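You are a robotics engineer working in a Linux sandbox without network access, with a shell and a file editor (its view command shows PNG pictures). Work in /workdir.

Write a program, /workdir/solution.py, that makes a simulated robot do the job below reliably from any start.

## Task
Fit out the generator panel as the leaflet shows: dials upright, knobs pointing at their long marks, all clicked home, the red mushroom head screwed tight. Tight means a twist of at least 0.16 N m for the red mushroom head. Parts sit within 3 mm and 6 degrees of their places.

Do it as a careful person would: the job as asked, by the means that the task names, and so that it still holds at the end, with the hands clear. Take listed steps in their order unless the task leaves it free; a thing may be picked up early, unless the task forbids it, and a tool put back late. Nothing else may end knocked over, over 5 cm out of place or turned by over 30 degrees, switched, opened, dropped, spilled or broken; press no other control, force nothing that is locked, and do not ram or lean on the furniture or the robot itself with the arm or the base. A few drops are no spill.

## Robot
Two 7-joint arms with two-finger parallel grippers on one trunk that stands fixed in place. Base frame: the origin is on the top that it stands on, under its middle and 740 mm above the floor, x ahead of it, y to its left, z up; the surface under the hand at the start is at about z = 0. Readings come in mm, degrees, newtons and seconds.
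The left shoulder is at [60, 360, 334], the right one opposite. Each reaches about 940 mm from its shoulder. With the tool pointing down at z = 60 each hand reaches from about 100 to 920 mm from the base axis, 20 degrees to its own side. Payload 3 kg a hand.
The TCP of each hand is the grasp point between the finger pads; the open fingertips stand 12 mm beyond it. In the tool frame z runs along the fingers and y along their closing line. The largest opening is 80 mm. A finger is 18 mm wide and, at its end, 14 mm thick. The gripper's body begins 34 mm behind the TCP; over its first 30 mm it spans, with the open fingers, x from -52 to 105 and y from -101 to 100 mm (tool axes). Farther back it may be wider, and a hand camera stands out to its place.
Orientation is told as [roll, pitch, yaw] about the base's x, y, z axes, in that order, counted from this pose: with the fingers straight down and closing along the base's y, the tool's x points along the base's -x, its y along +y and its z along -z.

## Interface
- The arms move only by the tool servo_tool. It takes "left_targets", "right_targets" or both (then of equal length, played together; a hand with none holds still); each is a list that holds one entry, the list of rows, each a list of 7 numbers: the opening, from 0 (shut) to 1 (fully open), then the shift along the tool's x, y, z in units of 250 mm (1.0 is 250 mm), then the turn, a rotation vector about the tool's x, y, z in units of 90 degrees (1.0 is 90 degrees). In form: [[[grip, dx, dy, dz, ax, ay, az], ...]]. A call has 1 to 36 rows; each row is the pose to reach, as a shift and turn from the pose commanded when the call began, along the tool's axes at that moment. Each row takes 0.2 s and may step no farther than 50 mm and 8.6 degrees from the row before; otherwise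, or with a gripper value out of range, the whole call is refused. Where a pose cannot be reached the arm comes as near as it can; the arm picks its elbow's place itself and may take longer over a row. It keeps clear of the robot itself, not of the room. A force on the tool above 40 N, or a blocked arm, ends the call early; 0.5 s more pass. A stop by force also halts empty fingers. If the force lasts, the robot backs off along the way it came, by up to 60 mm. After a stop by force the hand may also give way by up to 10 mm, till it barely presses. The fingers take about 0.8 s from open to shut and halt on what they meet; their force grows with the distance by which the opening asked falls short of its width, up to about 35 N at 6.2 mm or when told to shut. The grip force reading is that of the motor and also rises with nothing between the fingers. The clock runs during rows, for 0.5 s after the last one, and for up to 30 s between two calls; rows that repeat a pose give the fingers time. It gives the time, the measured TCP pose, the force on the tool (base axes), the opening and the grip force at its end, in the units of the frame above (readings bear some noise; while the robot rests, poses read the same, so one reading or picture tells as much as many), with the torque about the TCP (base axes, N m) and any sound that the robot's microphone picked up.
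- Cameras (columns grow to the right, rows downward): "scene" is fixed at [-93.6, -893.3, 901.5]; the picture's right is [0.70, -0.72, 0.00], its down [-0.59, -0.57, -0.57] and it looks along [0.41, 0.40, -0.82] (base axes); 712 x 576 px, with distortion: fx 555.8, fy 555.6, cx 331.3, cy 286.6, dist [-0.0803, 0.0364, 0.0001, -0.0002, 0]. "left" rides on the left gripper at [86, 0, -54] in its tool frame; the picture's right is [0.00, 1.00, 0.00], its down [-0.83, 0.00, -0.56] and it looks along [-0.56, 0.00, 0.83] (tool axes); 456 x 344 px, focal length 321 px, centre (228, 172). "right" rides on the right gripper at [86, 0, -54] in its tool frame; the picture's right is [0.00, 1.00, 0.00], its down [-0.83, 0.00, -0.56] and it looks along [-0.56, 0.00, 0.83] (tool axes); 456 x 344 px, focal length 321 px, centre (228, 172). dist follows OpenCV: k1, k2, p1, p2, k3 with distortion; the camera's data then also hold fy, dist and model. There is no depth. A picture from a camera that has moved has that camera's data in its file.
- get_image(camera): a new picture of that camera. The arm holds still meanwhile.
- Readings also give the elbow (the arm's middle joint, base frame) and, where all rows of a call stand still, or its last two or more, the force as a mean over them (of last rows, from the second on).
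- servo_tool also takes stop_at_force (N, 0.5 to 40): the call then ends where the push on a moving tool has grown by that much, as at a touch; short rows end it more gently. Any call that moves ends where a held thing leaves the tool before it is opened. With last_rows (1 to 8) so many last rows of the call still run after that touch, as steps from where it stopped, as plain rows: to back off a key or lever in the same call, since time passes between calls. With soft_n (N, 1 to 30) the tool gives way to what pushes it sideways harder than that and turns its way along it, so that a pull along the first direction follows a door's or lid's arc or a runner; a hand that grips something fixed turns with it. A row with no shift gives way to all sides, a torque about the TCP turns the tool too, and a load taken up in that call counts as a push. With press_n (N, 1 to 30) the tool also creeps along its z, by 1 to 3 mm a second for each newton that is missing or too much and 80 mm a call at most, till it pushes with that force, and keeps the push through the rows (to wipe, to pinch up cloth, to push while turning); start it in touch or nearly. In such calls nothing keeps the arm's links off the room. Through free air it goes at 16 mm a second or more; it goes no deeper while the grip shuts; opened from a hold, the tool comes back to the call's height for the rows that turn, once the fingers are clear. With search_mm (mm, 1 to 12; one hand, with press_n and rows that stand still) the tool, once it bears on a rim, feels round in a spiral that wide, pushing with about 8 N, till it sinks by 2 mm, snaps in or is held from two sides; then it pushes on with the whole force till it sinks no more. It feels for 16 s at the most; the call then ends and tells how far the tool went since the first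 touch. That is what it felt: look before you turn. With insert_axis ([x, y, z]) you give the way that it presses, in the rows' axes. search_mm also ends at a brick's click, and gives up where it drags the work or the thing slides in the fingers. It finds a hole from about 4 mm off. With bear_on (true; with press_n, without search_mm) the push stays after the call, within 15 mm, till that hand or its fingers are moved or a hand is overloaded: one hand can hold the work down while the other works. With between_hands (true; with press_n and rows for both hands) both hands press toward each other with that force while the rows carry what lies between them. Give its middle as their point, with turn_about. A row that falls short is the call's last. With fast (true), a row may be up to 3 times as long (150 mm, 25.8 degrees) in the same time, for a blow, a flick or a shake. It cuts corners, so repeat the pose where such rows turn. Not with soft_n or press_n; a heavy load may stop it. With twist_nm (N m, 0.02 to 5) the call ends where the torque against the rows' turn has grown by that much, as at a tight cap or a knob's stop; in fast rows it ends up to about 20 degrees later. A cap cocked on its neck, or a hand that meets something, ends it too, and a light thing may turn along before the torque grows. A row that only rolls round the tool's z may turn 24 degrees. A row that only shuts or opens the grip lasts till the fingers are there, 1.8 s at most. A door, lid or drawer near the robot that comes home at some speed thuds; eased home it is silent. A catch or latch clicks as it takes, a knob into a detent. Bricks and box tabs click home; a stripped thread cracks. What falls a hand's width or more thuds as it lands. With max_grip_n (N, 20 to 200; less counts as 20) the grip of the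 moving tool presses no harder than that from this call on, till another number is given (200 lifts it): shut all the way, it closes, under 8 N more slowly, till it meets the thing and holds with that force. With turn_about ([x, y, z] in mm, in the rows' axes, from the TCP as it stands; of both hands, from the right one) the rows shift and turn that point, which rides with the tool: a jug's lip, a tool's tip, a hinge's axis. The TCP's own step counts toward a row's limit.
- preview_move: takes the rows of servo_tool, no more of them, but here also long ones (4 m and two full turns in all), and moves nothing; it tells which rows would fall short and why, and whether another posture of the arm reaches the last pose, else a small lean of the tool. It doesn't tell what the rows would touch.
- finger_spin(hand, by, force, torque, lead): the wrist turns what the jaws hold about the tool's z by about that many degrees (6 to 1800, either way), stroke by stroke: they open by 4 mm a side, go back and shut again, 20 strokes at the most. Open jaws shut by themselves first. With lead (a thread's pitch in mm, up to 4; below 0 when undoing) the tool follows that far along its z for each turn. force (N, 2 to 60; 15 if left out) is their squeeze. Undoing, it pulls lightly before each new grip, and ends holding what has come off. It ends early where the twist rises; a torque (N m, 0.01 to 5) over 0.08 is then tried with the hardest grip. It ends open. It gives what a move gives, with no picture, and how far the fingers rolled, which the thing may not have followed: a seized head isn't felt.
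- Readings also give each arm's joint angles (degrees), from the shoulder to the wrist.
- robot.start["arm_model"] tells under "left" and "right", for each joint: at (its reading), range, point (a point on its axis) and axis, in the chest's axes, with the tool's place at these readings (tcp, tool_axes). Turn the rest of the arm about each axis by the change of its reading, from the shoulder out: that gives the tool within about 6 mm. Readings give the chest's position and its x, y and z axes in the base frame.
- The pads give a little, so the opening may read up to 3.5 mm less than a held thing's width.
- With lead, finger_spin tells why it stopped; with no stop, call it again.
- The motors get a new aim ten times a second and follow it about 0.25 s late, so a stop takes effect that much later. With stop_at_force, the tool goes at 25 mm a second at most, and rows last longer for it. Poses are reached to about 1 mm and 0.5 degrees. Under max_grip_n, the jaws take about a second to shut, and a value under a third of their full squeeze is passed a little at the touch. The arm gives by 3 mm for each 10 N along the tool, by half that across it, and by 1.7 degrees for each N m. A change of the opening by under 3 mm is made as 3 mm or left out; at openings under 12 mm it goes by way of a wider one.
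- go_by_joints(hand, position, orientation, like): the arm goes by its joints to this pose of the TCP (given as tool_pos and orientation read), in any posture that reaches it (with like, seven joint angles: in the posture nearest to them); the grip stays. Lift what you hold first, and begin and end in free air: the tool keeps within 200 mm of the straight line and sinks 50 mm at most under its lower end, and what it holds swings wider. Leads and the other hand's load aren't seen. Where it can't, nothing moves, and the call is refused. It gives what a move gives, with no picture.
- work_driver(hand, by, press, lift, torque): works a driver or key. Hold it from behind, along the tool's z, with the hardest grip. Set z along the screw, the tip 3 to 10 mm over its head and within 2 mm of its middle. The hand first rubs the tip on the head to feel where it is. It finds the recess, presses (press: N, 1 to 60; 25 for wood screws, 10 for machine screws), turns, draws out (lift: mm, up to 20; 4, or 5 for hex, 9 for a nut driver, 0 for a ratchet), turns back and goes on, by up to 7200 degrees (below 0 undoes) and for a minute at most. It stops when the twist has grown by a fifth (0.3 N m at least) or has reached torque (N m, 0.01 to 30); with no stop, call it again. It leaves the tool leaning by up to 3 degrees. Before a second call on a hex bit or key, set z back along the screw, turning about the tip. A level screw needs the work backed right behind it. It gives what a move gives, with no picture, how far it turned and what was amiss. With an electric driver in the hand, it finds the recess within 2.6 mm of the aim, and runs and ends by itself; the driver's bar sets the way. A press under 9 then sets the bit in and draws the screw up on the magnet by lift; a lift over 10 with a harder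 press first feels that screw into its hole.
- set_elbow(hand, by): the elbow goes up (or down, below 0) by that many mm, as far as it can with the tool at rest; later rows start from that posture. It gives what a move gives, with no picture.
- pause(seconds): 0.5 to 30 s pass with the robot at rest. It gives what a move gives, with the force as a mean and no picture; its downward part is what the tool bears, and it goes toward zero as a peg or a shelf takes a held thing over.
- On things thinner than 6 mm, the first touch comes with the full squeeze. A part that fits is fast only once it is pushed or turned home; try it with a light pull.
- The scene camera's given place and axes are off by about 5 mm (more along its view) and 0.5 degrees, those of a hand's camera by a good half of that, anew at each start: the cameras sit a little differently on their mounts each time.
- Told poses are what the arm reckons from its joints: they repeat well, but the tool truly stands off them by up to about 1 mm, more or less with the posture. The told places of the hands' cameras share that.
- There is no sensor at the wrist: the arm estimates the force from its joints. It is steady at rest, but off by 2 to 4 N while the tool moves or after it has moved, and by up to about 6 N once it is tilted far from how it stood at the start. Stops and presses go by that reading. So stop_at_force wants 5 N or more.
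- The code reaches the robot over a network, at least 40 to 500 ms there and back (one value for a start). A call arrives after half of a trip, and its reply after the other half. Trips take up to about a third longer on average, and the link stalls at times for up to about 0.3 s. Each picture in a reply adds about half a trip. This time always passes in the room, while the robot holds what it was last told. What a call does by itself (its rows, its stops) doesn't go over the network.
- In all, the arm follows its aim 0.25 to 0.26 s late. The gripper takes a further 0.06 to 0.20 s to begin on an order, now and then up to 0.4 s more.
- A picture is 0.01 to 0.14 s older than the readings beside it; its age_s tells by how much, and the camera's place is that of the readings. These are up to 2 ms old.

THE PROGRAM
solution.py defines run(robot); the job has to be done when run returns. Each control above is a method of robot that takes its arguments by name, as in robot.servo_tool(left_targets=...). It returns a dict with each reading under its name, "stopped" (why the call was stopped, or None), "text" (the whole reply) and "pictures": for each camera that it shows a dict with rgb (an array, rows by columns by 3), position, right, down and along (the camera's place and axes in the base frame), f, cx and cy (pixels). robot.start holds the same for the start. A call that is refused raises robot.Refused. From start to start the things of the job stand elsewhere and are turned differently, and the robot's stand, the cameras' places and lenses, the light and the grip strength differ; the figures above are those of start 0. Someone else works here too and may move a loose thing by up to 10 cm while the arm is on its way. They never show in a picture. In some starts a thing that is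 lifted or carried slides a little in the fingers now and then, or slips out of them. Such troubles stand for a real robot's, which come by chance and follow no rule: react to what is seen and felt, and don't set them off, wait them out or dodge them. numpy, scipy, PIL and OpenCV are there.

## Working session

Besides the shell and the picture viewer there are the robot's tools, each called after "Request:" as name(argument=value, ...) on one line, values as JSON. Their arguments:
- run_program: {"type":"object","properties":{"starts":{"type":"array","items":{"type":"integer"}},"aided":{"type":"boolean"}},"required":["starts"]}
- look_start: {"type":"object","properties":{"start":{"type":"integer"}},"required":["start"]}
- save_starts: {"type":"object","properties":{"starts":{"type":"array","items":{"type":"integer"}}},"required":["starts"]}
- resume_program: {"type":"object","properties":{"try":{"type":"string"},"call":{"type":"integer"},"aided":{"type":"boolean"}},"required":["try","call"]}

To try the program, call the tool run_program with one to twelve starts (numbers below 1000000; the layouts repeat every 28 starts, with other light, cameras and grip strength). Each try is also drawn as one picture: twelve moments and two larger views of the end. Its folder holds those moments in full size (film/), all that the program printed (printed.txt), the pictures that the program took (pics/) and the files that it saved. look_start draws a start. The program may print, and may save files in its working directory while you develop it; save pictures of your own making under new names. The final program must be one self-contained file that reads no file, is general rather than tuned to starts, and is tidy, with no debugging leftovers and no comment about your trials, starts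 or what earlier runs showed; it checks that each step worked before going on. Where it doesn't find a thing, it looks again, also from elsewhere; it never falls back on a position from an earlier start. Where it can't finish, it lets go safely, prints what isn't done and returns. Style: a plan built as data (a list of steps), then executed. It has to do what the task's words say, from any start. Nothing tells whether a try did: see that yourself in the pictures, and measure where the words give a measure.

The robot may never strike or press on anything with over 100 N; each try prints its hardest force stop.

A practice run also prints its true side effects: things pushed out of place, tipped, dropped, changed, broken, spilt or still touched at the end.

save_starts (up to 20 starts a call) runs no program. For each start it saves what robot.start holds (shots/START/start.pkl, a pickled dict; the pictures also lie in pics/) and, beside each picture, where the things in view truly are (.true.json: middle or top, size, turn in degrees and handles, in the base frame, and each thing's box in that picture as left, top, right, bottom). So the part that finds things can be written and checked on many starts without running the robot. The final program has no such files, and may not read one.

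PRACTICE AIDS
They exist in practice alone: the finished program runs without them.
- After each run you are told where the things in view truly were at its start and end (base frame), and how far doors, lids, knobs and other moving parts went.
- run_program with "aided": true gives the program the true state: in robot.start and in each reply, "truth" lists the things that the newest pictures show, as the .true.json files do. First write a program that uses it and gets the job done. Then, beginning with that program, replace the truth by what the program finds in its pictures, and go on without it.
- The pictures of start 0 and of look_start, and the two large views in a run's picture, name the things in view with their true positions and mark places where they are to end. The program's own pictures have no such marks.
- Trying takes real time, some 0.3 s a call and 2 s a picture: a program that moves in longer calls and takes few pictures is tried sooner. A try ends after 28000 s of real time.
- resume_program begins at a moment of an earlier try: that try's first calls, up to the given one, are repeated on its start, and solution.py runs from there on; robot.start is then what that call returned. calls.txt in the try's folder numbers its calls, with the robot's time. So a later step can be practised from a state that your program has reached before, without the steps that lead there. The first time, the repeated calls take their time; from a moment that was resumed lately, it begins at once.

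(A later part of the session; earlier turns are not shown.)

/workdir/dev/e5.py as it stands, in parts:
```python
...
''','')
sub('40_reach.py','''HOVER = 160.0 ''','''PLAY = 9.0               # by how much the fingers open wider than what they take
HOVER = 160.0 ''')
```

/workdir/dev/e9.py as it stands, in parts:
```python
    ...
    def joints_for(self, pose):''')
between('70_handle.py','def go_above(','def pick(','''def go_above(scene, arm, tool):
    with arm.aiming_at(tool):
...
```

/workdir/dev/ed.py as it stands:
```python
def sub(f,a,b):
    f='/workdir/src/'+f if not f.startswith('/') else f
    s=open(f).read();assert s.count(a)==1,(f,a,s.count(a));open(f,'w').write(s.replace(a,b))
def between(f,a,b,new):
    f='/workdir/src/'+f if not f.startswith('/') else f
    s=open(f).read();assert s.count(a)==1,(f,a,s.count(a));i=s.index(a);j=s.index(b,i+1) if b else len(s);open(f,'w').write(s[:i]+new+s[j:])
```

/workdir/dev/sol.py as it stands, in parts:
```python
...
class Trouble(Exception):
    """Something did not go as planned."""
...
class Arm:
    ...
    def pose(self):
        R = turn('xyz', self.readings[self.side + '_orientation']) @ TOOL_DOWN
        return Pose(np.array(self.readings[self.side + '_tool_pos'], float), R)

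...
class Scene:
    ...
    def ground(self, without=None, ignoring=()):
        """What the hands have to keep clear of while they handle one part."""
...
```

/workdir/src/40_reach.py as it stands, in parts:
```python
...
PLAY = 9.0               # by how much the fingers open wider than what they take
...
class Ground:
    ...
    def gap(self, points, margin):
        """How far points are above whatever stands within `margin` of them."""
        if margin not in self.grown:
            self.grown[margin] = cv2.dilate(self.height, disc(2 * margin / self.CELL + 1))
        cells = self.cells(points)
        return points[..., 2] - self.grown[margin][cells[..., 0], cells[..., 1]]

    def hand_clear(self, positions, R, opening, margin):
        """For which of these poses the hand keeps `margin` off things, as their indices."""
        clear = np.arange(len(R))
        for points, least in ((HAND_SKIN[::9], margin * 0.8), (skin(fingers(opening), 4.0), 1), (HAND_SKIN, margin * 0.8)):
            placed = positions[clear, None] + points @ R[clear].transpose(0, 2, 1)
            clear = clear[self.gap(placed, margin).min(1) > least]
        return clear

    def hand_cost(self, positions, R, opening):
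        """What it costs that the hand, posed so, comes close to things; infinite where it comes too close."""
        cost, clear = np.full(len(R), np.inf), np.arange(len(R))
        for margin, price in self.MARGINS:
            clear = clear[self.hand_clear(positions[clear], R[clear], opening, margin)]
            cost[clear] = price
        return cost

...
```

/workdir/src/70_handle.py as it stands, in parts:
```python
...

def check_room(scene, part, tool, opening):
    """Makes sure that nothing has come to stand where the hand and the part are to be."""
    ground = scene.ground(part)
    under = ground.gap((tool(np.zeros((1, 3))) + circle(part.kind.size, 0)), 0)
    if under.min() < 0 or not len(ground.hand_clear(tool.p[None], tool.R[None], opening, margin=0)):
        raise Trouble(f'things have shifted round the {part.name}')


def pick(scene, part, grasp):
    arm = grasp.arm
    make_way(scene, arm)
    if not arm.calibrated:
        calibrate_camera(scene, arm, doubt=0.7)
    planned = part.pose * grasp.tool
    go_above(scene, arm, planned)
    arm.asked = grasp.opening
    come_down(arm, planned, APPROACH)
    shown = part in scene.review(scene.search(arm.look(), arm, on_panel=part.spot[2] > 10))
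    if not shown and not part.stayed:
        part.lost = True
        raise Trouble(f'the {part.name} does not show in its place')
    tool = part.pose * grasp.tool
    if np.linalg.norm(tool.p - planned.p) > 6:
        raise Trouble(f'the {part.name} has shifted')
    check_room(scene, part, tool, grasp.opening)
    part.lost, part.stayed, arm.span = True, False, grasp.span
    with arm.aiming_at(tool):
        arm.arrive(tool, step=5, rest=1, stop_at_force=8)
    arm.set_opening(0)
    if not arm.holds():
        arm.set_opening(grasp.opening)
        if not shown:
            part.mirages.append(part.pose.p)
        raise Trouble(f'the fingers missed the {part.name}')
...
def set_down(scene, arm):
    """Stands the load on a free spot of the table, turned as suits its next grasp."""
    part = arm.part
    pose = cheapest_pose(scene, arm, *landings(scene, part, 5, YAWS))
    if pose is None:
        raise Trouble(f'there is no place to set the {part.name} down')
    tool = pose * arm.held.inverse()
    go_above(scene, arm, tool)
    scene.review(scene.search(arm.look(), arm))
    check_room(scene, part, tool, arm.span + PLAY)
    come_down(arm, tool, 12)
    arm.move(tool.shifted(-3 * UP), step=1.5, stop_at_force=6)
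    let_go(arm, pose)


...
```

```bash
cd /workdir/dev; cat > e10.py <<'E'
from ed import *
between('70_handle.py','def check_room(','def pick(','')
sub('70_handle.py','''    if np.linalg.norm(tool.p - planned.p) > 6:
        raise Trouble(f'the {part.name} has shifted')
    check_room(scene, part, tool, grasp.opening)
''','''    if np.linalg.norm(tool.p - planned.p) > 6 or not scene.ground(part).has_room(tool, grasp.opening):
        raise Trouble(f'things have shifted round the {part.name}')
''')
sub('70_handle.py','''    check_room(scene, part, tool, arm.span + PLAY)
''','''    ground, spot = scene.ground(part), pose(part.middle) * [1, 1, 0]
    if ground.gap(spot, part.kind.size / 2 + 5) < 0 or not ground.has_room(tool, arm.span + PLAY):
        raise Trouble(f'the spot for the {part.name} is no longer free')
''')
sub('40_reach.py','''    def hand_cost(self, positions, R, opening):''','''    def has_room(self, tool, opening):
        return len(self.hand_clear(tool.p[None], tool.R[None], opening, margin=0)) > 0

    def hand_cost(self, positions, R, opening):''')
E
python e10.py; cd ..; ./build.sh d; cp -r src dev/src_029
```

```text
(no output)
```

Request:
run_program(starts=[52,53,54,55,60,77,58,62,63,67,68,72], aided=true)

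```text
start 52: the program ran to its end; ended at 635 s after 290 calls; force stops 0; side effects: none; picture: runs/029_start52/film.png
truly, at the start (base frame, mm): yellow stop collar middle [443.0, -227.0, 5.0], turned -88.0 degrees; black panel meter middle [250.0, -167.0, 21.0], turned -99.0 degrees; grey panel meter middle [516.0, -191.0, 21.0], turned -74.0 degrees; white panel meter middle [400.0, -146.0, 21.0], turned -114.0 degrees; white pilot lamp middle [349.0, -734.0, 19.0], turned -91.0 degrees; yellow pilot lamp middle [191.0, -593.0, 19.0], turned -108.0 degrees; green pilot lamp middle [271.0, -642.0, 19.0], turned -105.0 degrees; blue pilot lamp middle [456.0, -638.0, 19.0], turned -99.0 degrees; red pilot lamp middle [302.0, -713.0, 19.0], turned -97.0 degrees; square green pushbutton middle [368.0, -648.0, 19.0], turned -106.0 degrees; square red pushbutton middle [431.0, -726.0, 19.0], turned -121.0 degrees; square black pushbutton middle [179.0, -681.0, 19.0], turned -96.0 degrees; black pointer knob middle [296.0, -245.0, 10.0], turned -88.0 degrees; blue pointer knob middle [181.0, -216.0, 10.0], turned -69.0 degrees; red mushroom head middle [377.0, -246.0, 13.0], turned -98.0 degrees; teal caddy middle [333.0, 25.0, 14.0], turned -90.0 degrees
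truly, at the end (base frame, mm): yellow stop collar middle [391.0, -562.0, 55.0], turned -154.0 degrees; black panel meter middle [390.0, -342.0, 41.0], turned -90.0 degrees; grey panel meter middle [390.0, -416.0, 41.0], turned -90.0 degrees; white panel meter middle [390.0, -490.0, 41.0], turned -90.0 degrees; white pilot lamp middle [325.0, -334.0, 45.0], turned -30.0 degrees; yellow pilot lamp middle [325.0, -392.0, 45.0], turned -93.0 degrees; green pilot lamp middle [325.0, -450.0, 45.0], turned -61.0 degrees; blue pilot lamp middle [325.0, -508.0, 45.0], turned -78.0 degrees; red pilot lamp middle [325.0, -566.0, 45.0], turned -52.0 degrees; square green pushbutton middle [268.0, -334.0, 45.0], turned 0.0 degrees; square red pushbutton middle [268.0, -392.0, 45.0], turned -90.0 degrees; square black pushbutton middle [268.0, -450.0, 45.0], turned 0.0 degrees; black pointer knob middle [268.0, -508.0, 60.0], turned -91.0 degrees; blue pointer knob middle [268.0, -566.0, 60.0], turned -90.0 degrees; red mushroom head middle [390.0, -562.0, 78.0], turned -12.0 degrees

start 53: the program ran to its end; ended at 701 s after 309 calls; force stops 0; side effects: none; picture: runs/029_start53/film.png
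truly, at the start (base frame, mm): yellow stop collar middle [451.0, -124.0, 5.0], turned -102.0 degrees; black panel meter middle [153.0, -104.0, 21.0], turned -71.0 degrees; grey panel meter middle [421.0, -31.0, 21.0], turned -90.0 degrees; white panel meter middle [296.0, -45.0, 21.0], turned -94.0 degrees; white pilot lamp middle [449.0, -644.0, 19.0], turned -120.0 degrees; yellow pilot lamp middle [345.0, -614.0, 19.0], turned -100.0 degrees; green pilot lamp middle [242.0, -613.0, 19.0], turned -124.0 degrees; blue pilot lamp middle [449.0, -565.0, 19.0], turned -54.0 degrees; red pilot lamp middle [237.0, -548.0, 19.0], turned -75.0 degrees; square green pushbutton middle [371.0, -563.0, 19.0], turned -74.0 degrees; square red pushbutton middle [517.0, -627.0, 19.0], turned -81.0 degrees; black pointer knob middle [295.0, -114.0, 10.0], turned -75.0 degrees; blue pointer knob middle [115.0, -215.0, 10.0], turned -68.0 degrees; red mushroom head middle [366.0, -134.0, 13.0], turned -76.0 degrees; leaflet middle [610.0, -327.0, 133.0], turned -95.0 degrees; teal caddy middle [333.0, 125.0, 14.0], turned -90.0 degrees
truly, at the end (base frame, mm): yellow stop collar middle [391.0, -462.0, 55.0], turned -62.0 degrees; black panel meter middle [390.0, -242.0, 41.0], turned -90.0 degrees; grey panel meter middle [390.0, -316.0, 41.0], turned -89.0 degrees; white panel meter middle [390.0, -390.0, 41.0], turned -90.0 degrees; white pilot lamp middle [325.0, -234.0, 45.0], turned -59.0 degrees; yellow pilot lamp middle [325.0, -292.0, 45.0], turned -17.0 degrees; green pilot lamp middle [325.0, -350.0, 45.0], turned -72.0 degrees; blue pilot lamp middle [325.0, -408.0, 45.0], turned -31.0 degrees; red pilot lamp middle [325.0, -466.0, 45.0], turned -52.0 degrees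; square green pushbutton middle [268.0, -234.0, 45.0], turned 1.0 degrees; square red pushbutton middle [268.0, -292.0, 45.0], turned 0.0 degrees; square black pushbutton middle [268.0, -350.0, 45.0], turned -90.0 degrees; black pointer knob middle [268.0, -408.0, 60.0], turned -90.0 degrees; blue pointer knob middle [268.0, -466.0, 60.0], turned -89.0 degrees; red mushroom head middle [390.0, -462.0, 78.0], turned 161.0 degrees
yellow collar: things have shifted round the yellow collar

start 54: the program ran to its end; ended at 882 s after 371 calls; force stops 0; side effects: none; picture: runs/029_start54/film.png
truly, at the start (base frame, mm): yellow stop collar middle [481.0, -140.0, 5.0], turned -89.0 degrees; black panel meter middle [128.0, -67.0, 21.0], turned -92.0 degrees; grey panel meter middle [492.0, -40.0, 21.0], turned -66.0 degrees; white panel meter middle [343.0, -66.0, 21.0], turned -72.0 degrees; white pilot lamp middle [354.0, -647.0, 19.0], turned -83.0 degrees; yellow pilot lamp middle [168.0, -446.0, 19.0], turned -125.0 degrees; blue pilot lamp middle [434.0, -544.0, 19.0], turned -118.0 degrees; red pilot lamp middle [233.0, -628.0, 19.0], turned -117.0 degrees; square green pushbutton middle [356.0, -565.0, 19.0], turned -94.0 degrees; square red pushbutton middle [423.0, -639.0, 19.0], turned -102.0 degrees; black pointer knob middle [193.0, -256.0, 10.0], turned -89.0 degrees; blue pointer knob middle [252.0, -83.0, 10.0], turned -107.0 degrees; red mushroom head middle [364.0, -136.0, 13.0], turned -84.0 degrees; leaflet middle [601.0, -413.0, 133.0], turned -83.0 degrees; teal caddy middle [333.0, 125.0, 14.0], turned -90.0 degrees; small spray bottle middle [366.0, 280.0, 50.0], turned -90.0 degrees
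truly, at the end (base frame, mm): yellow stop collar middle [391.0, -462.0, 55.0], turned -126.0 degrees; black panel meter middle [390.0, -242.0, 41.0], turned -90.0 degrees; grey panel meter middle [390.0, -316.0, 41.0], turned -90.0 degrees; white panel meter middle [390.0, -390.0, 41.0], turned -90.0 degrees; white pilot lamp middle [325.0, -234.0, 45.0], turned -15.0 degrees; yellow pilot lamp middle [325.0, -292.0, 45.0], turned -42.0 degrees; green pilot lamp middle [325.0, -350.0, 45.0], turned -38.0 degrees; blue pilot lamp middle [325.0, -408.0, 45.0], turned -88.0 degrees; red pilot lamp middle [325.0, -466.0, 45.0], turned -79.0 degrees; square green pushbutton middle [268.0, -234.0, 45.0], turned 0.0 degrees; square red pushbutton middle [268.0, -292.0, 45.0], turned -90.0 degrees; square black pushbutton middle [268.0, -350.0, 45.0], turned -1.0 degrees; black pointer knob middle [268.0, -408.0, 60.0], turned -87.0 degrees; blue pointer knob middle [268.0, -466.0, 60.0], turned -91.0 degrees; red mushroom head middle [390.0, -462.0, 78.0], turned 143.0 degrees
black meter: the black meter slipped out of the fingers
black knob: the left arm would fall short
black knob: things have shifted round the black knob

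start 55: the program ran to its end; ended at 746 s after 337 calls; force stops 1, the hardest at 40 N; side effects: none; picture: runs/029_start55/film.png
truly, at the start (base frame, mm): yellow stop collar middle [445.0, -255.0, 5.0], turned -88.0 degrees; grey panel meter middle [442.0, -150.0, 21.0], turned -87.0 degrees; white panel meter middle [332.0, -162.0, 21.0], turned -77.0 degrees; white pilot lamp middle [357.0, -742.0, 19.0], turned -79.0 degrees; yellow pilot lamp middle [269.0, -647.0, 19.0], turned -74.0 degrees; green pilot lamp middle [179.0, -675.0, 19.0], turned -123.0 degrees; blue pilot lamp middle [418.0, -676.0, 19.0], turned -57.0 degrees; red pilot lamp middle [263.0, -714.0, 19.0], turned -107.0 degrees; square green pushbutton middle [354.0, -662.0, 19.0], turned -116.0 degrees; square red pushbutton middle [419.0, -749.0, 19.0], turned -74.0 degrees; square black pushbutton middle [190.0, -591.0, 19.0], turned -90.0 degrees; red mushroom head middle [357.0, -228.0, 13.0], turned -86.0 degrees; teal caddy middle [333.0, 25.0, 14.0], turned -90.0 degrees; swab tube middle [433.0, 180.0, 40.0], turned -90.0 degrees; small spray bottle middle [366.0, 180.0, 50.0], turned -90.0 degrees; lens brush middle [299.0, 180.0, 48.0], turned -90.0 degrees
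truly, at the end (base frame, mm): yellow stop collar middle [391.0, -562.0, 55.0], turned -52.0 degrees; black panel meter middle [390.0, -342.0, 41.0], turned -90.0 degrees; grey panel meter middle [390.0, -416.0, 41.0], turned -90.0 degrees; white panel meter middle [390.0, -490.0, 41.0], turned -90.0 degrees; white pilot lamp middle [325.0, -334.0, 45.0], turned -19.0 degrees; yellow pilot lamp middle [325.0, -392.0, 45.0], turned -14.0 degrees; green pilot lamp middle [325.0, -450.0, 45.0], turned -63.0 degrees; blue pilot lamp middle [325.0, -508.0, 45.0], turned -35.0 degrees; red pilot lamp middle [325.0, -566.0, 45.0], turned -62.0 degrees; square green pushbutton middle [268.0, -334.0, 45.0], turned 0.0 degrees; square red pushbutton middle [268.0, -392.0, 45.0], turned 89.0 degrees; square black pushbutton middle [268.0, -450.0, 45.0], turned -90.0 degrees; black pointer knob middle [268.0, -508.0, 60.0], turned -89.0 degrees; blue pointer knob middle [268.0, -566.0, 60.0], turned -90.0 degrees; red mushroom head middle [390.0, -562.0, 78.0], turned 88.0 degrees
black meter: the black meter slipped out of the fingers
white meter: the white meter slipped out of the fingers

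start 60: the program ran to its end; ended at 751 s after 348 calls; force stops 0; side effects: none; picture: runs/029_start60/film.png
truly, at the start (base frame, mm): yellow stop collar middle [441.0, -115.0, 5.0], turned -103.0 degrees; black panel meter middle [132.0, -118.0, 21.0], turned -89.0 degrees; grey panel meter middle [427.0, -40.0, 21.0], turned -100.0 degrees; white panel meter middle [331.0, -62.0, 21.0], turned -108.0 degrees; white pilot lamp middle [357.0, -607.0, 19.0], turned -75.0 degrees; yellow pilot lamp middle [280.0, -532.0, 19.0], turned -87.0 degrees; green pilot lamp middle [179.0, -621.0, 19.0], turned -69.0 degrees; blue pilot lamp middle [462.0, -563.0, 19.0], turned -120.0 degrees; red pilot lamp middle [274.0, -580.0, 19.0], turned -81.0 degrees; square green pushbutton middle [349.0, -554.0, 19.0], turned -78.0 degrees; square red pushbutton middle [462.0, -627.0, 19.0], turned -104.0 degrees; square black pushbutton middle [178.0, -452.0, 19.0], turned -82.0 degrees; black pointer knob middle [200.0, -208.0, 10.0], turned -117.0 degrees; blue pointer knob middle [308.0, -135.0, 10.0], turned -56.0 degrees; red mushroom head middle [367.0, -138.0, 13.0], turned -96.0 degrees; leaflet middle [613.0, -376.0, 133.0], turned -86.0 degrees
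truly, at the end (base frame, mm): yellow stop collar middle [390.0, -462.0, 55.0], turned -178.0 degrees; black panel meter middle [390.0, -242.0, 41.0], turned -90.0 degrees; grey panel meter middle [390.0, -316.0, 41.0], turned -90.0 degrees; white panel meter middle [390.0, -390.0, 41.0], turned -90.0 degrees; white pilot lamp middle [325.0, -234.0, 45.0], turned -7.0 degrees; yellow pilot lamp middle [325.0, -292.0, 45.0], turned 3.0 degrees; green pilot lamp middle [325.0, -350.0, 45.0], turned -2.0 degrees; blue pilot lamp middle [325.0, -408.0, 45.0], turned -90.0 degrees; red pilot lamp middle [325.0, -466.0, 45.0], turned -59.0 degrees; square green pushbutton middle [268.0, -234.0, 45.0], turned 0.0 degrees; square red pushbutton middle [268.0, -292.0, 45.0], turned -90.0 degrees; square black pushbutton middle [268.0, -350.0, 45.0], turned 0.0 degrees; black pointer knob middle [268.0, -408.0, 60.0], turned -89.0 degrees; blue pointer knob middle [268.0, -466.0, 60.0], turned -90.0 degrees; red mushroom head middle [390.0, -462.0, 78.0], turned -86.0 degrees
grey meter: the fingers missed the grey meter
black knob: the black knob does not show in its place

start 77: the program ran to its end; ended at 867 s after 359 calls; force stops 0; side effects: none; picture: runs/029_start77/film.png
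truly, at the start (base frame, mm): yellow stop collar middle [448.0, -256.0, 5.0], turned -93.0 degrees; black panel meter middle [137.0, -192.0, 21.0], turned -82.0 degrees; grey panel meter middle [452.0, -166.0, 21.0], turned -59.0 degrees; white panel meter middle [279.0, -168.0, 21.0], turned -73.0 degrees; white pilot lamp middle [384.0, -719.0, 19.0], turned -90.0 degrees; yellow pilot lamp middle [204.0, -667.0, 19.0], turned -107.0 degrees; green pilot lamp middle [215.0, -742.0, 19.0], turned -89.0 degrees; blue pilot lamp middle [422.0, -623.0, 19.0], turned -82.0 degrees; red pilot lamp middle [305.0, -658.0, 19.0], turned -112.0 degrees; square green pushbutton middle [372.0, -659.0, 19.0], turned -81.0 degrees; square red pushbutton middle [429.0, -716.0, 19.0], turned -90.0 degrees; square black pushbutton middle [143.0, -623.0, 19.0], turned -68.0 degrees; black pointer knob middle [191.0, -297.0, 10.0], turned -70.0 degrees; blue pointer knob middle [284.0, -264.0, 10.0], turned -96.0 degrees; red mushroom head middle [352.0, -199.0, 13.0], turned -99.0 degrees; leaflet middle [614.0, -490.0, 133.0], turned -94.0 degrees
truly, at the end (base frame, mm): yellow stop collar middle [391.0, -562.0, 55.0], turned -147.0 degrees; black panel meter middle [390.0, -342.0, 41.0], turned -90.0 degrees; grey panel meter middle [390.0, -416.0, 41.0], turned -90.0 degrees; white panel meter middle [390.0, -490.0, 41.0], turned -90.0 degrees; white pilot lamp middle [325.0, -334.0, 45.0], turned -48.0 degrees; yellow pilot lamp middle [325.0, -392.0, 45.0], turned -47.0 degrees; green pilot lamp middle [325.0, -450.0, 45.0], turned -28.0 degrees; blue pilot lamp middle [325.0, -508.0, 45.0], turned -30.0 degrees; red pilot lamp middle [325.0, -566.0, 45.0], turned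 -60.0 degrees; square green pushbutton middle [268.0, -334.0, 45.0], turned 0.0 degrees; square red pushbutton middle [268.0, -392.0, 45.0], turned -90.0 degrees; square black pushbutton middle [268.0, -450.0, 45.0], turned 0.0 degrees; black pointer knob middle [268.0, -508.0, 60.0], turned -89.0 degrees; blue pointer knob middle [268.0, -566.0, 60.0], turned -89.0 degrees; red mushroom head middle [390.0, -562.0, 78.0], turned 143.0 degrees
black button: the black button slipped out of the fingers

start 58: the program ran to its end; ended at 809 s after 359 calls; force stops 0; side effects: none; picture: runs/029_start58/film.png
truly, at the start (base frame, mm): yellow stop collar middle [445.0, -238.0, 5.0], turned -82.0 degrees; black panel meter middle [163.0, -199.0, 21.0], turned -67.0 degrees; grey panel meter middle [437.0, -168.0, 21.0], turned -85.0 degrees; white panel meter middle [313.0, -154.0, 21.0], turned -74.0 degrees; white pilot lamp middle [350.0, -708.0, 19.0], turned -98.0 degrees; yellow pilot lamp middle [289.0, -678.0, 19.0], turned -99.0 degrees; green pilot lamp middle [202.0, -727.0, 19.0], turned -121.0 degrees; blue pilot lamp middle [401.0, -629.0, 19.0], turned -95.0 degrees; red pilot lamp middle [277.0, -740.0, 19.0], turned -97.0 degrees; square green pushbutton middle [478.0, -620.0, 19.0], turned -56.0 degrees; square red pushbutton middle [458.0, -723.0, 19.0], turned -89.0 degrees; square black pushbutton middle [184.0, -623.0, 19.0], turned -115.0 degrees; black pointer knob middle [322.0, -247.0, 10.0], turned -73.0 degrees; blue pointer knob middle [159.0, -266.0, 10.0], turned -116.0 degrees; red mushroom head middle [377.0, -250.0, 13.0], turned -86.0 degrees; leaflet middle [588.0, -325.0, 133.0], turned -89.0 degrees
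truly, at the end (base frame, mm): yellow stop collar middle [390.0, -562.0, 55.0], turned 30.0 degrees; black panel meter middle [390.0, -342.0, 41.0], turned -90.0 degrees; grey panel meter middle [390.0, -416.0, 41.0], turned -90.0 degrees; white panel meter middle [390.0, -490.0, 41.0], turned -90.0 degrees; white pilot lamp middle [325.0, -334.0, 45.0], turned -39.0 degrees; yellow pilot lamp middle [325.0, -392.0, 45.0], turned -55.0 degrees; green pilot lamp middle [325.0, -450.0, 45.0], turned -55.0 degrees; blue pilot lamp middle [325.0, -508.0, 45.0], turned -13.0 degrees; red pilot lamp middle [325.0, -566.0, 45.0], turned -37.0 degrees; square green pushbutton middle [268.0, -334.0, 45.0], turned -1.0 degrees; square red pushbutton middle [268.0, -392.0, 45.0], turned -90.0 degrees; square black pushbutton middle [268.0, -450.0, 45.0], turned -91.0 degrees; black pointer knob middle [268.0, -508.0, 60.0], turned -91.0 degrees; blue pointer knob middle [268.0, -566.0, 60.0], turned -90.0 degrees; red mushroom head middle [390.0, -562.0, 78.0], turned 139.0 degrees

start 62: the program ran to its end; ended at 866 s after 338 calls; force stops 0; side effects: none; picture: runs/029_start62/film.png
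truly, at the start (base frame, mm): yellow stop collar middle [446.0, -126.0, 5.0], turned -89.0 degrees; black panel meter middle [165.0, -61.0, 21.0], turned -59.0 degrees; white panel meter middle [306.0, -39.0, 21.0], turned -95.0 degrees; white pilot lamp middle [241.0, -575.0, 19.0], turned -96.0 degrees; yellow pilot lamp middle [311.0, -569.0, 19.0], turned -97.0 degrees; green pilot lamp middle [207.0, -629.0, 19.0], turned -94.0 degrees; blue pilot lamp middle [461.0, -584.0, 19.0], turned -59.0 degrees; red pilot lamp middle [292.0, -620.0, 19.0], turned -122.0 degrees; square green pushbutton middle [358.0, -570.0, 19.0], turned -86.0 degrees; square red pushbutton middle [445.0, -651.0, 19.0], turned -112.0 degrees; square black pushbutton middle [143.0, -488.0, 19.0], turned -98.0 degrees; black pointer knob middle [167.0, -239.0, 10.0], turned -117.0 degrees; blue pointer knob middle [156.0, -148.0, 10.0], turned -106.0 degrees; red mushroom head middle [357.0, -127.0, 13.0], turned -87.0 degrees; leaflet middle [598.0, -304.0, 133.0], turned -94.0 degrees
truly, at the end (base frame, mm): yellow stop collar middle [390.0, -463.0, 55.0], turned -73.0 degrees; black panel meter middle [390.0, -242.0, 41.0], turned -90.0 degrees; grey panel meter middle [390.0, -316.0, 41.0], turned -89.0 degrees; white panel meter middle [390.0, -390.0, 41.0], turned -90.0 degrees; white pilot lamp middle [325.0, -234.0, 45.0], turned -21.0 degrees; yellow pilot lamp middle [325.0, -292.0, 45.0], turned 10.0 degrees; green pilot lamp middle [325.0, -350.0, 45.0], turned -34.0 degrees; square green pushbutton middle [268.0, -234.0, 45.0], turned 0.0 degrees; square red pushbutton middle [268.0, -292.0, 45.0], turned -89.0 degrees; black pointer knob middle [268.0, -408.0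, 60.0], turned -89.0 degrees; red mushroom head middle [390.0, -462.0, 78.0], turned -143.0 degrees
yellow lamp: the fingers missed the yellow lamp

start 63: the program ran to its end; ended at 695 s after 321 calls; force stops 0; side effects: none; picture: runs/029_start63/film.png
truly, at the start (base frame, mm): yellow stop collar middle [441.0, -235.0, 5.0], turned -89.0 degrees; black panel meter middle [188.0, -168.0, 21.0], turned -74.0 degrees; grey panel meter middle [437.0, -141.0, 21.0], turned -107.0 degrees; white panel meter middle [263.0, -146.0, 21.0], turned -100.0 degrees; white pilot lamp middle [351.0, -705.0, 19.0], turned -125.0 degrees; yellow pilot lamp middle [290.0, -667.0, 19.0], turned -90.0 degrees; green pilot lamp middle [243.0, -662.0, 19.0], turned -105.0 degrees; blue pilot lamp middle [422.0, -710.0, 19.0], turned -93.0 degrees; red pilot lamp middle [191.0, -742.0, 19.0], turned -64.0 degrees; square green pushbutton middle [374.0, -651.0, 19.0], turned -86.0 degrees; square red pushbutton middle [526.0, -665.0, 19.0], turned -92.0 degrees; square black pushbutton middle [161.0, -611.0, 19.0], turned -92.0 degrees; black pointer knob middle [321.0, -217.0, 10.0], turned -96.0 degrees; blue pointer knob middle [170.0, -253.0, 10.0], turned -126.0 degrees; red mushroom head middle [380.0, -242.0, 13.0], turned -88.0 degrees; teal caddy middle [333.0, 25.0, 14.0], turned -90.0 degrees
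truly, at the end (base frame, mm): yellow stop collar middle [390.0, -562.0, 55.0], turned 24.0 degrees; black panel meter middle [390.0, -342.0, 41.0], turned -90.0 degrees; grey panel meter middle [390.0, -416.0, 41.0], turned -90.0 degrees; white panel meter middle [390.0, -490.0, 41.0], turned -90.0 degrees; white pilot lamp middle [325.0, -334.0, 45.0], turned -57.0 degrees; yellow pilot lamp middle [325.0, -392.0, 45.0], turned -52.0 degrees; green pilot lamp middle [325.0, -450.0, 45.0], turned -82.0 degrees; blue pilot lamp middle [325.0, -508.0, 45.0], turned -49.0 degrees; red pilot lamp middle [325.0, -566.0, 45.0], turned 4.0 degrees; square green pushbutton middle [268.0, -334.0, 45.0], turned 0.0 degrees; square red pushbutton middle [268.0, -392.0, 45.0], turned 1.0 degrees; square black pushbutton middle [268.0, -450.0, 45.0], turned 0.0 degrees; black pointer knob middle [268.0, -508.0, 60.0], turned -90.0 degrees; blue pointer knob middle [268.0, -566.0, 60.0], turned -89.0 degrees; red mushroom head middle [390.0, -562.0, 78.0], turned -18.0 degrees
white meter: things have shifted round the white meter

start 67: the program ran to its end; ended at 690 s after 313 calls; force stops 0; side effects: none; picture: runs/029_start67/film.png
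truly, at the start (base frame, mm): yellow stop collar middle [440.0, -256.0, 5.0], turned -87.0 degrees; grey panel meter middle [423.0, -133.0, 21.0], turned -95.0 degrees; white panel meter middle [303.0, -168.0, 21.0], turned -75.0 degrees; white pilot lamp middle [348.0, -741.0, 19.0], turned -78.0 degrees; yellow pilot lamp middle [171.0, -546.0, 19.0], turned -101.0 degrees; green pilot lamp middle [256.0, -640.0, 19.0], turned -58.0 degrees; blue pilot lamp middle [458.0, -697.0, 19.0], turned -92.0 degrees; red pilot lamp middle [281.0, -729.0, 19.0], turned -101.0 degrees; square green pushbutton middle [360.0, -677.0, 19.0], turned -82.0 degrees; square red pushbutton middle [457.0, -748.0, 19.0], turned -98.0 degrees; square black pushbutton middle [169.0, -641.0, 19.0], turned -67.0 degrees; black pointer knob middle [320.0, -241.0, 10.0], turned -95.0 degrees; red mushroom head middle [377.0, -267.0, 13.0], turned -88.0 degrees; teal caddy middle [334.0, 25.0, 14.0], turned -90.0 degrees; swab tube middle [433.0, 180.0, 40.0], turned -90.0 degrees; leaflet middle [603.0, -394.0, 133.0], turned -83.0 degrees
truly, at the end (base frame, mm): yellow stop collar middle [390.0, -562.0, 55.0], turned -162.0 degrees; black panel meter middle [390.0, -342.0, 41.0], turned -90.0 degrees; grey panel meter middle [390.0, -416.0, 41.0], turned -90.0 degrees; white panel meter middle [390.0, -490.0, 41.0], turned -90.0 degrees; white pilot lamp middle [325.0, -334.0, 45.0], turned -12.0 degrees; yellow pilot lamp middle [325.0, -392.0, 45.0], turned -35.0 degrees; green pilot lamp middle [325.0, -450.0, 45.0], turned 1.0 degrees; blue pilot lamp middle [325.0, -508.0, 45.0], turned -33.0 degrees; red pilot lamp middle [325.0, -566.0, 45.0], turned -42.0 degrees; square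 green pushbutton middle [268.0, -334.0, 45.0], turned 0.0 degrees; square red pushbutton middle [268.0, -392.0, 45.0], turned -90.0 degrees; square black pushbutton middle [268.0, -450.0, 45.0], turned 0.0 degrees; black pointer knob middle [268.0, -508.0, 60.0], turned -92.0 degrees; blue pointer knob middle [268.0, -566.0, 60.0], turned -91.0 degrees; red mushroom head middle [390.0, -562.0, 78.0], turned -169.0 degrees
white lamp: things have shifted round the white lamp

start 68: the program ran to its end; ended at 707 s after 323 calls; force stops 0; side effects: none; picture: runs/029_start68/film.png
truly, at the start (base frame, mm): yellow stop collar middle [460.0, -227.0, 5.0], turned -96.0 degrees; black panel meter middle [166.0, -263.0, 21.0], turned -86.0 degrees; grey panel meter middle [452.0, -147.0, 21.0], turned -104.0 degrees; white panel meter middle [350.0, -153.0, 21.0], turned -115.0 degrees; white pilot lamp middle [490.0, -675.0, 19.0], turned -125.0 degrees; yellow pilot lamp middle [250.0, -654.0, 19.0], turned -116.0 degrees; green pilot lamp middle [203.0, -719.0, 19.0], turned -105.0 degrees; blue pilot lamp middle [346.0, -717.0, 19.0], turned -102.0 degrees; red pilot lamp middle [289.0, -722.0, 19.0], turned -91.0 degrees; square green pushbutton middle [361.0, -653.0, 19.0], turned -85.0 degrees; square red pushbutton middle [484.0, -748.0, 19.0], turned -89.0 degrees; square black pushbutton middle [188.0, -660.0, 19.0], turned -104.0 degrees; black pointer knob middle [307.0, -225.0, 10.0], turned -124.0 degrees; blue pointer knob middle [177.0, -341.0, 10.0], turned -84.0 degrees; red mushroom head middle [369.0, -228.0, 13.0], turned -80.0 degrees; leaflet middle [620.0, -377.0, 133.0], turned -88.0 degrees
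truly, at the end (base frame, mm): yellow stop collar middle [390.0, -562.0, 55.0], turned -172.0 degrees; black panel meter middle [390.0, -342.0, 41.0], turned -90.0 degrees; grey panel meter middle [390.0, -416.0, 41.0], turned -90.0 degrees; white panel meter middle [390.0, -490.0, 41.0], turned -90.0 degrees; white pilot lamp middle [325.0, -334.0, 45.0], turned -79.0 degrees; yellow pilot lamp middle [325.0, -392.0, 45.0], turned -56.0 degrees; green pilot lamp middle [325.0, -450.0, 45.0], turned -37.0 degrees; blue pilot lamp middle [325.0, -508.0, 45.0], turned -57.0 degrees; red pilot lamp middle [325.0, -566.0, 45.0], turned -32.0 degrees; square green pushbutton middle [268.0, -334.0, 45.0], turned 0.0 degrees; square red pushbutton middle [268.0, -392.0, 45.0], turned 0.0 degrees; square black pushbutton middle [268.0, -450.0, 45.0], turned 0.0 degrees; black pointer knob middle [268.0, -508.0, 60.0], turned -90.0 degrees; blue pointer knob middle [177.0, -341.0, 10.0], turned -84.0 degrees; red mushroom head middle [390.0, -562.0, 78.0], turned 3.0 degrees
red button: the fingers missed the red button
Not done: fit the blue knob: no hand can get at the blue knob

start 72: the program ran to its end; ended at 773 s after 357 calls; force stops 0; side effects: none; picture: runs/029_start72/film.png
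truly, at the start (base frame, mm): yellow stop collar middle [433.0, -49.0, 5.0], turned -90.0 degrees; grey panel meter middle [414.0, 48.0, 21.0], turned -121.0 degrees; white panel meter middle [293.0, 24.0, 21.0], turned -97.0 degrees; white pilot lamp middle [417.0, -535.0, 19.0], turned -64.0 degrees; yellow pilot lamp middle [218.0, -478.0, 19.0], turned -83.0 degrees; green pilot lamp middle [245.0, -557.0, 19.0], turned -85.0 degrees; blue pilot lamp middle [435.0, -448.0, 19.0], turned -77.0 degrees; red pilot lamp middle [297.0, -503.0, 19.0], turned -100.0 degrees; square green pushbutton middle [365.0, -451.0, 19.0], turned -114.0 degrees; square red pushbutton middle [506.0, -515.0, 19.0], turned -93.0 degrees; square black pushbutton middle [209.0, -423.0, 19.0], turned -63.0 degrees; black pointer knob middle [197.0, -111.0, 10.0], turned -105.0 degrees; blue pointer knob middle [190.0, -58.0, 10.0], turned -111.0 degrees; red mushroom head middle [364.0, -26.0, 13.0], turned -109.0 degrees; leaflet middle [598.0, -174.0, 133.0], turned -87.0 degrees
truly, at the end (base frame, mm): yellow stop collar middle [390.0, -361.0, 55.0], turned -165.0 degrees; black panel meter middle [390.0, -142.0, 41.0], turned -90.0 degrees; grey panel meter middle [390.0, -216.0, 41.0], turned -90.0 degrees; white panel meter middle [390.0, -290.0, 41.0], turned -90.0 degrees; white pilot lamp middle [325.0, -134.0, 45.0], turned 0.0 degrees; yellow pilot lamp middle [325.0, -192.0, 45.0], turned -15.0 degrees; green pilot lamp middle [325.0, -250.0, 45.0], turned -9.0 degrees; blue pilot lamp middle [325.0, -308.0, 45.0], turned -61.0 degrees; red pilot lamp middle [325.0, -366.0, 45.0], turned -70.0 degrees; square green pushbutton middle [268.0, -134.0, 45.0], turned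 -90.0 degrees; square red pushbutton middle [268.0, -192.0, 45.0], turned -90.0 degrees; square black pushbutton middle [268.0, -250.0, 45.0], turned -180.0 degrees; black pointer knob middle [268.0, -308.0, 60.0], turned -91.0 degrees; blue pointer knob middle [268.0, -366.0, 60.0], turned -92.0 degrees; red mushroom head middle [390.0, -362.0, 78.0], turned -161.0 degrees
green button: things have shifted round the green button
green button: things have shifted round the green button
black button: go_by_joints was refused: it found no way there; nothing moved
```

```bash
cd /workdir; ls; wc -l src/*.py; cat dev/sum.sh; cat dev/lg.sh
```

```text
build.sh
dev
pics
runs
shots
solution.py
src
start0
view
   71 src/10_head.py
  186 src/20_shapes.py
  159 src/30_vision.py
  276 src/35_find.py
  182 src/40_reach.py
  166 src/50_arm.py
  286 src/55_scene.py
  160 src/60_look.py
  344 src/70_handle.py
   45 src/80_plan.py
 1875 total
#!/bin/bash
for r in /workdir/runs/$1*; do b=$(basename $r); echo "## $b $(tail -1 $r/log.txt)"; /workdir/dev/lg.sh $b | python3 -c "
import sys,re
for l in sys.stdin:
    l=re.sub(r'\s+',' ',l.strip());n=re.match(r'\[ ?(\d+)',l);n=n and n.group(1)
    if 'plan_grasp' in l and ('RELAY' in l or float(re.search(r'cost (\S+)',l).group(1))>8): print('  ',n,l.split('plan_grasp')[1][:100])
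    if 'HELD' in l:
        m=re.search(r'HELD (.*) err \[(.*?)\] yaw (\S+) tilt (\S+)/(\S+) ',l)
        if m and (max(abs(float(x)) for x in m.group(2).split())>1.5 or abs(float(m.group(3)))>2.5 or float(m.group(5))>1.5): print('  ',n,'SLIDE',m.group(0)[5:])
    if 'FEEL_IN' in l: print('  ',n,'feel')
    if 'PRINT' in l or 'MOVED' in l or 'SWEEP' in l or 'Error' in l or 'passed its limit' in l: print('  ',n,l[11:170])
" | uniq -f1 | head -${2:-14}; done
#!/bin/bash
# lg.sh run from to
sed -E "s/ +(right|left) joints allow a turn about the tool's z of: \[[^]]*\]//; s/np\.(int|float)64//g; s/STOP stopped in row/STOP row/; s/\(right hand\): the force on the tool changed by as mu//; s/'stop_at_force': /sf/" $(ls -d /workdir/runs/$1 /workdir/runs/$1_* 2>/dev/null | head -1)/log.txt | awk -v a=${2:-0} -v b=${3:-99999} '{ if (match($0,/^\[ *[0-9]+/)) n=substr($0,2,RLENGTH-1)+0; if (n>=a && n<=b) print }' | cut -c1-${4:-230}
```

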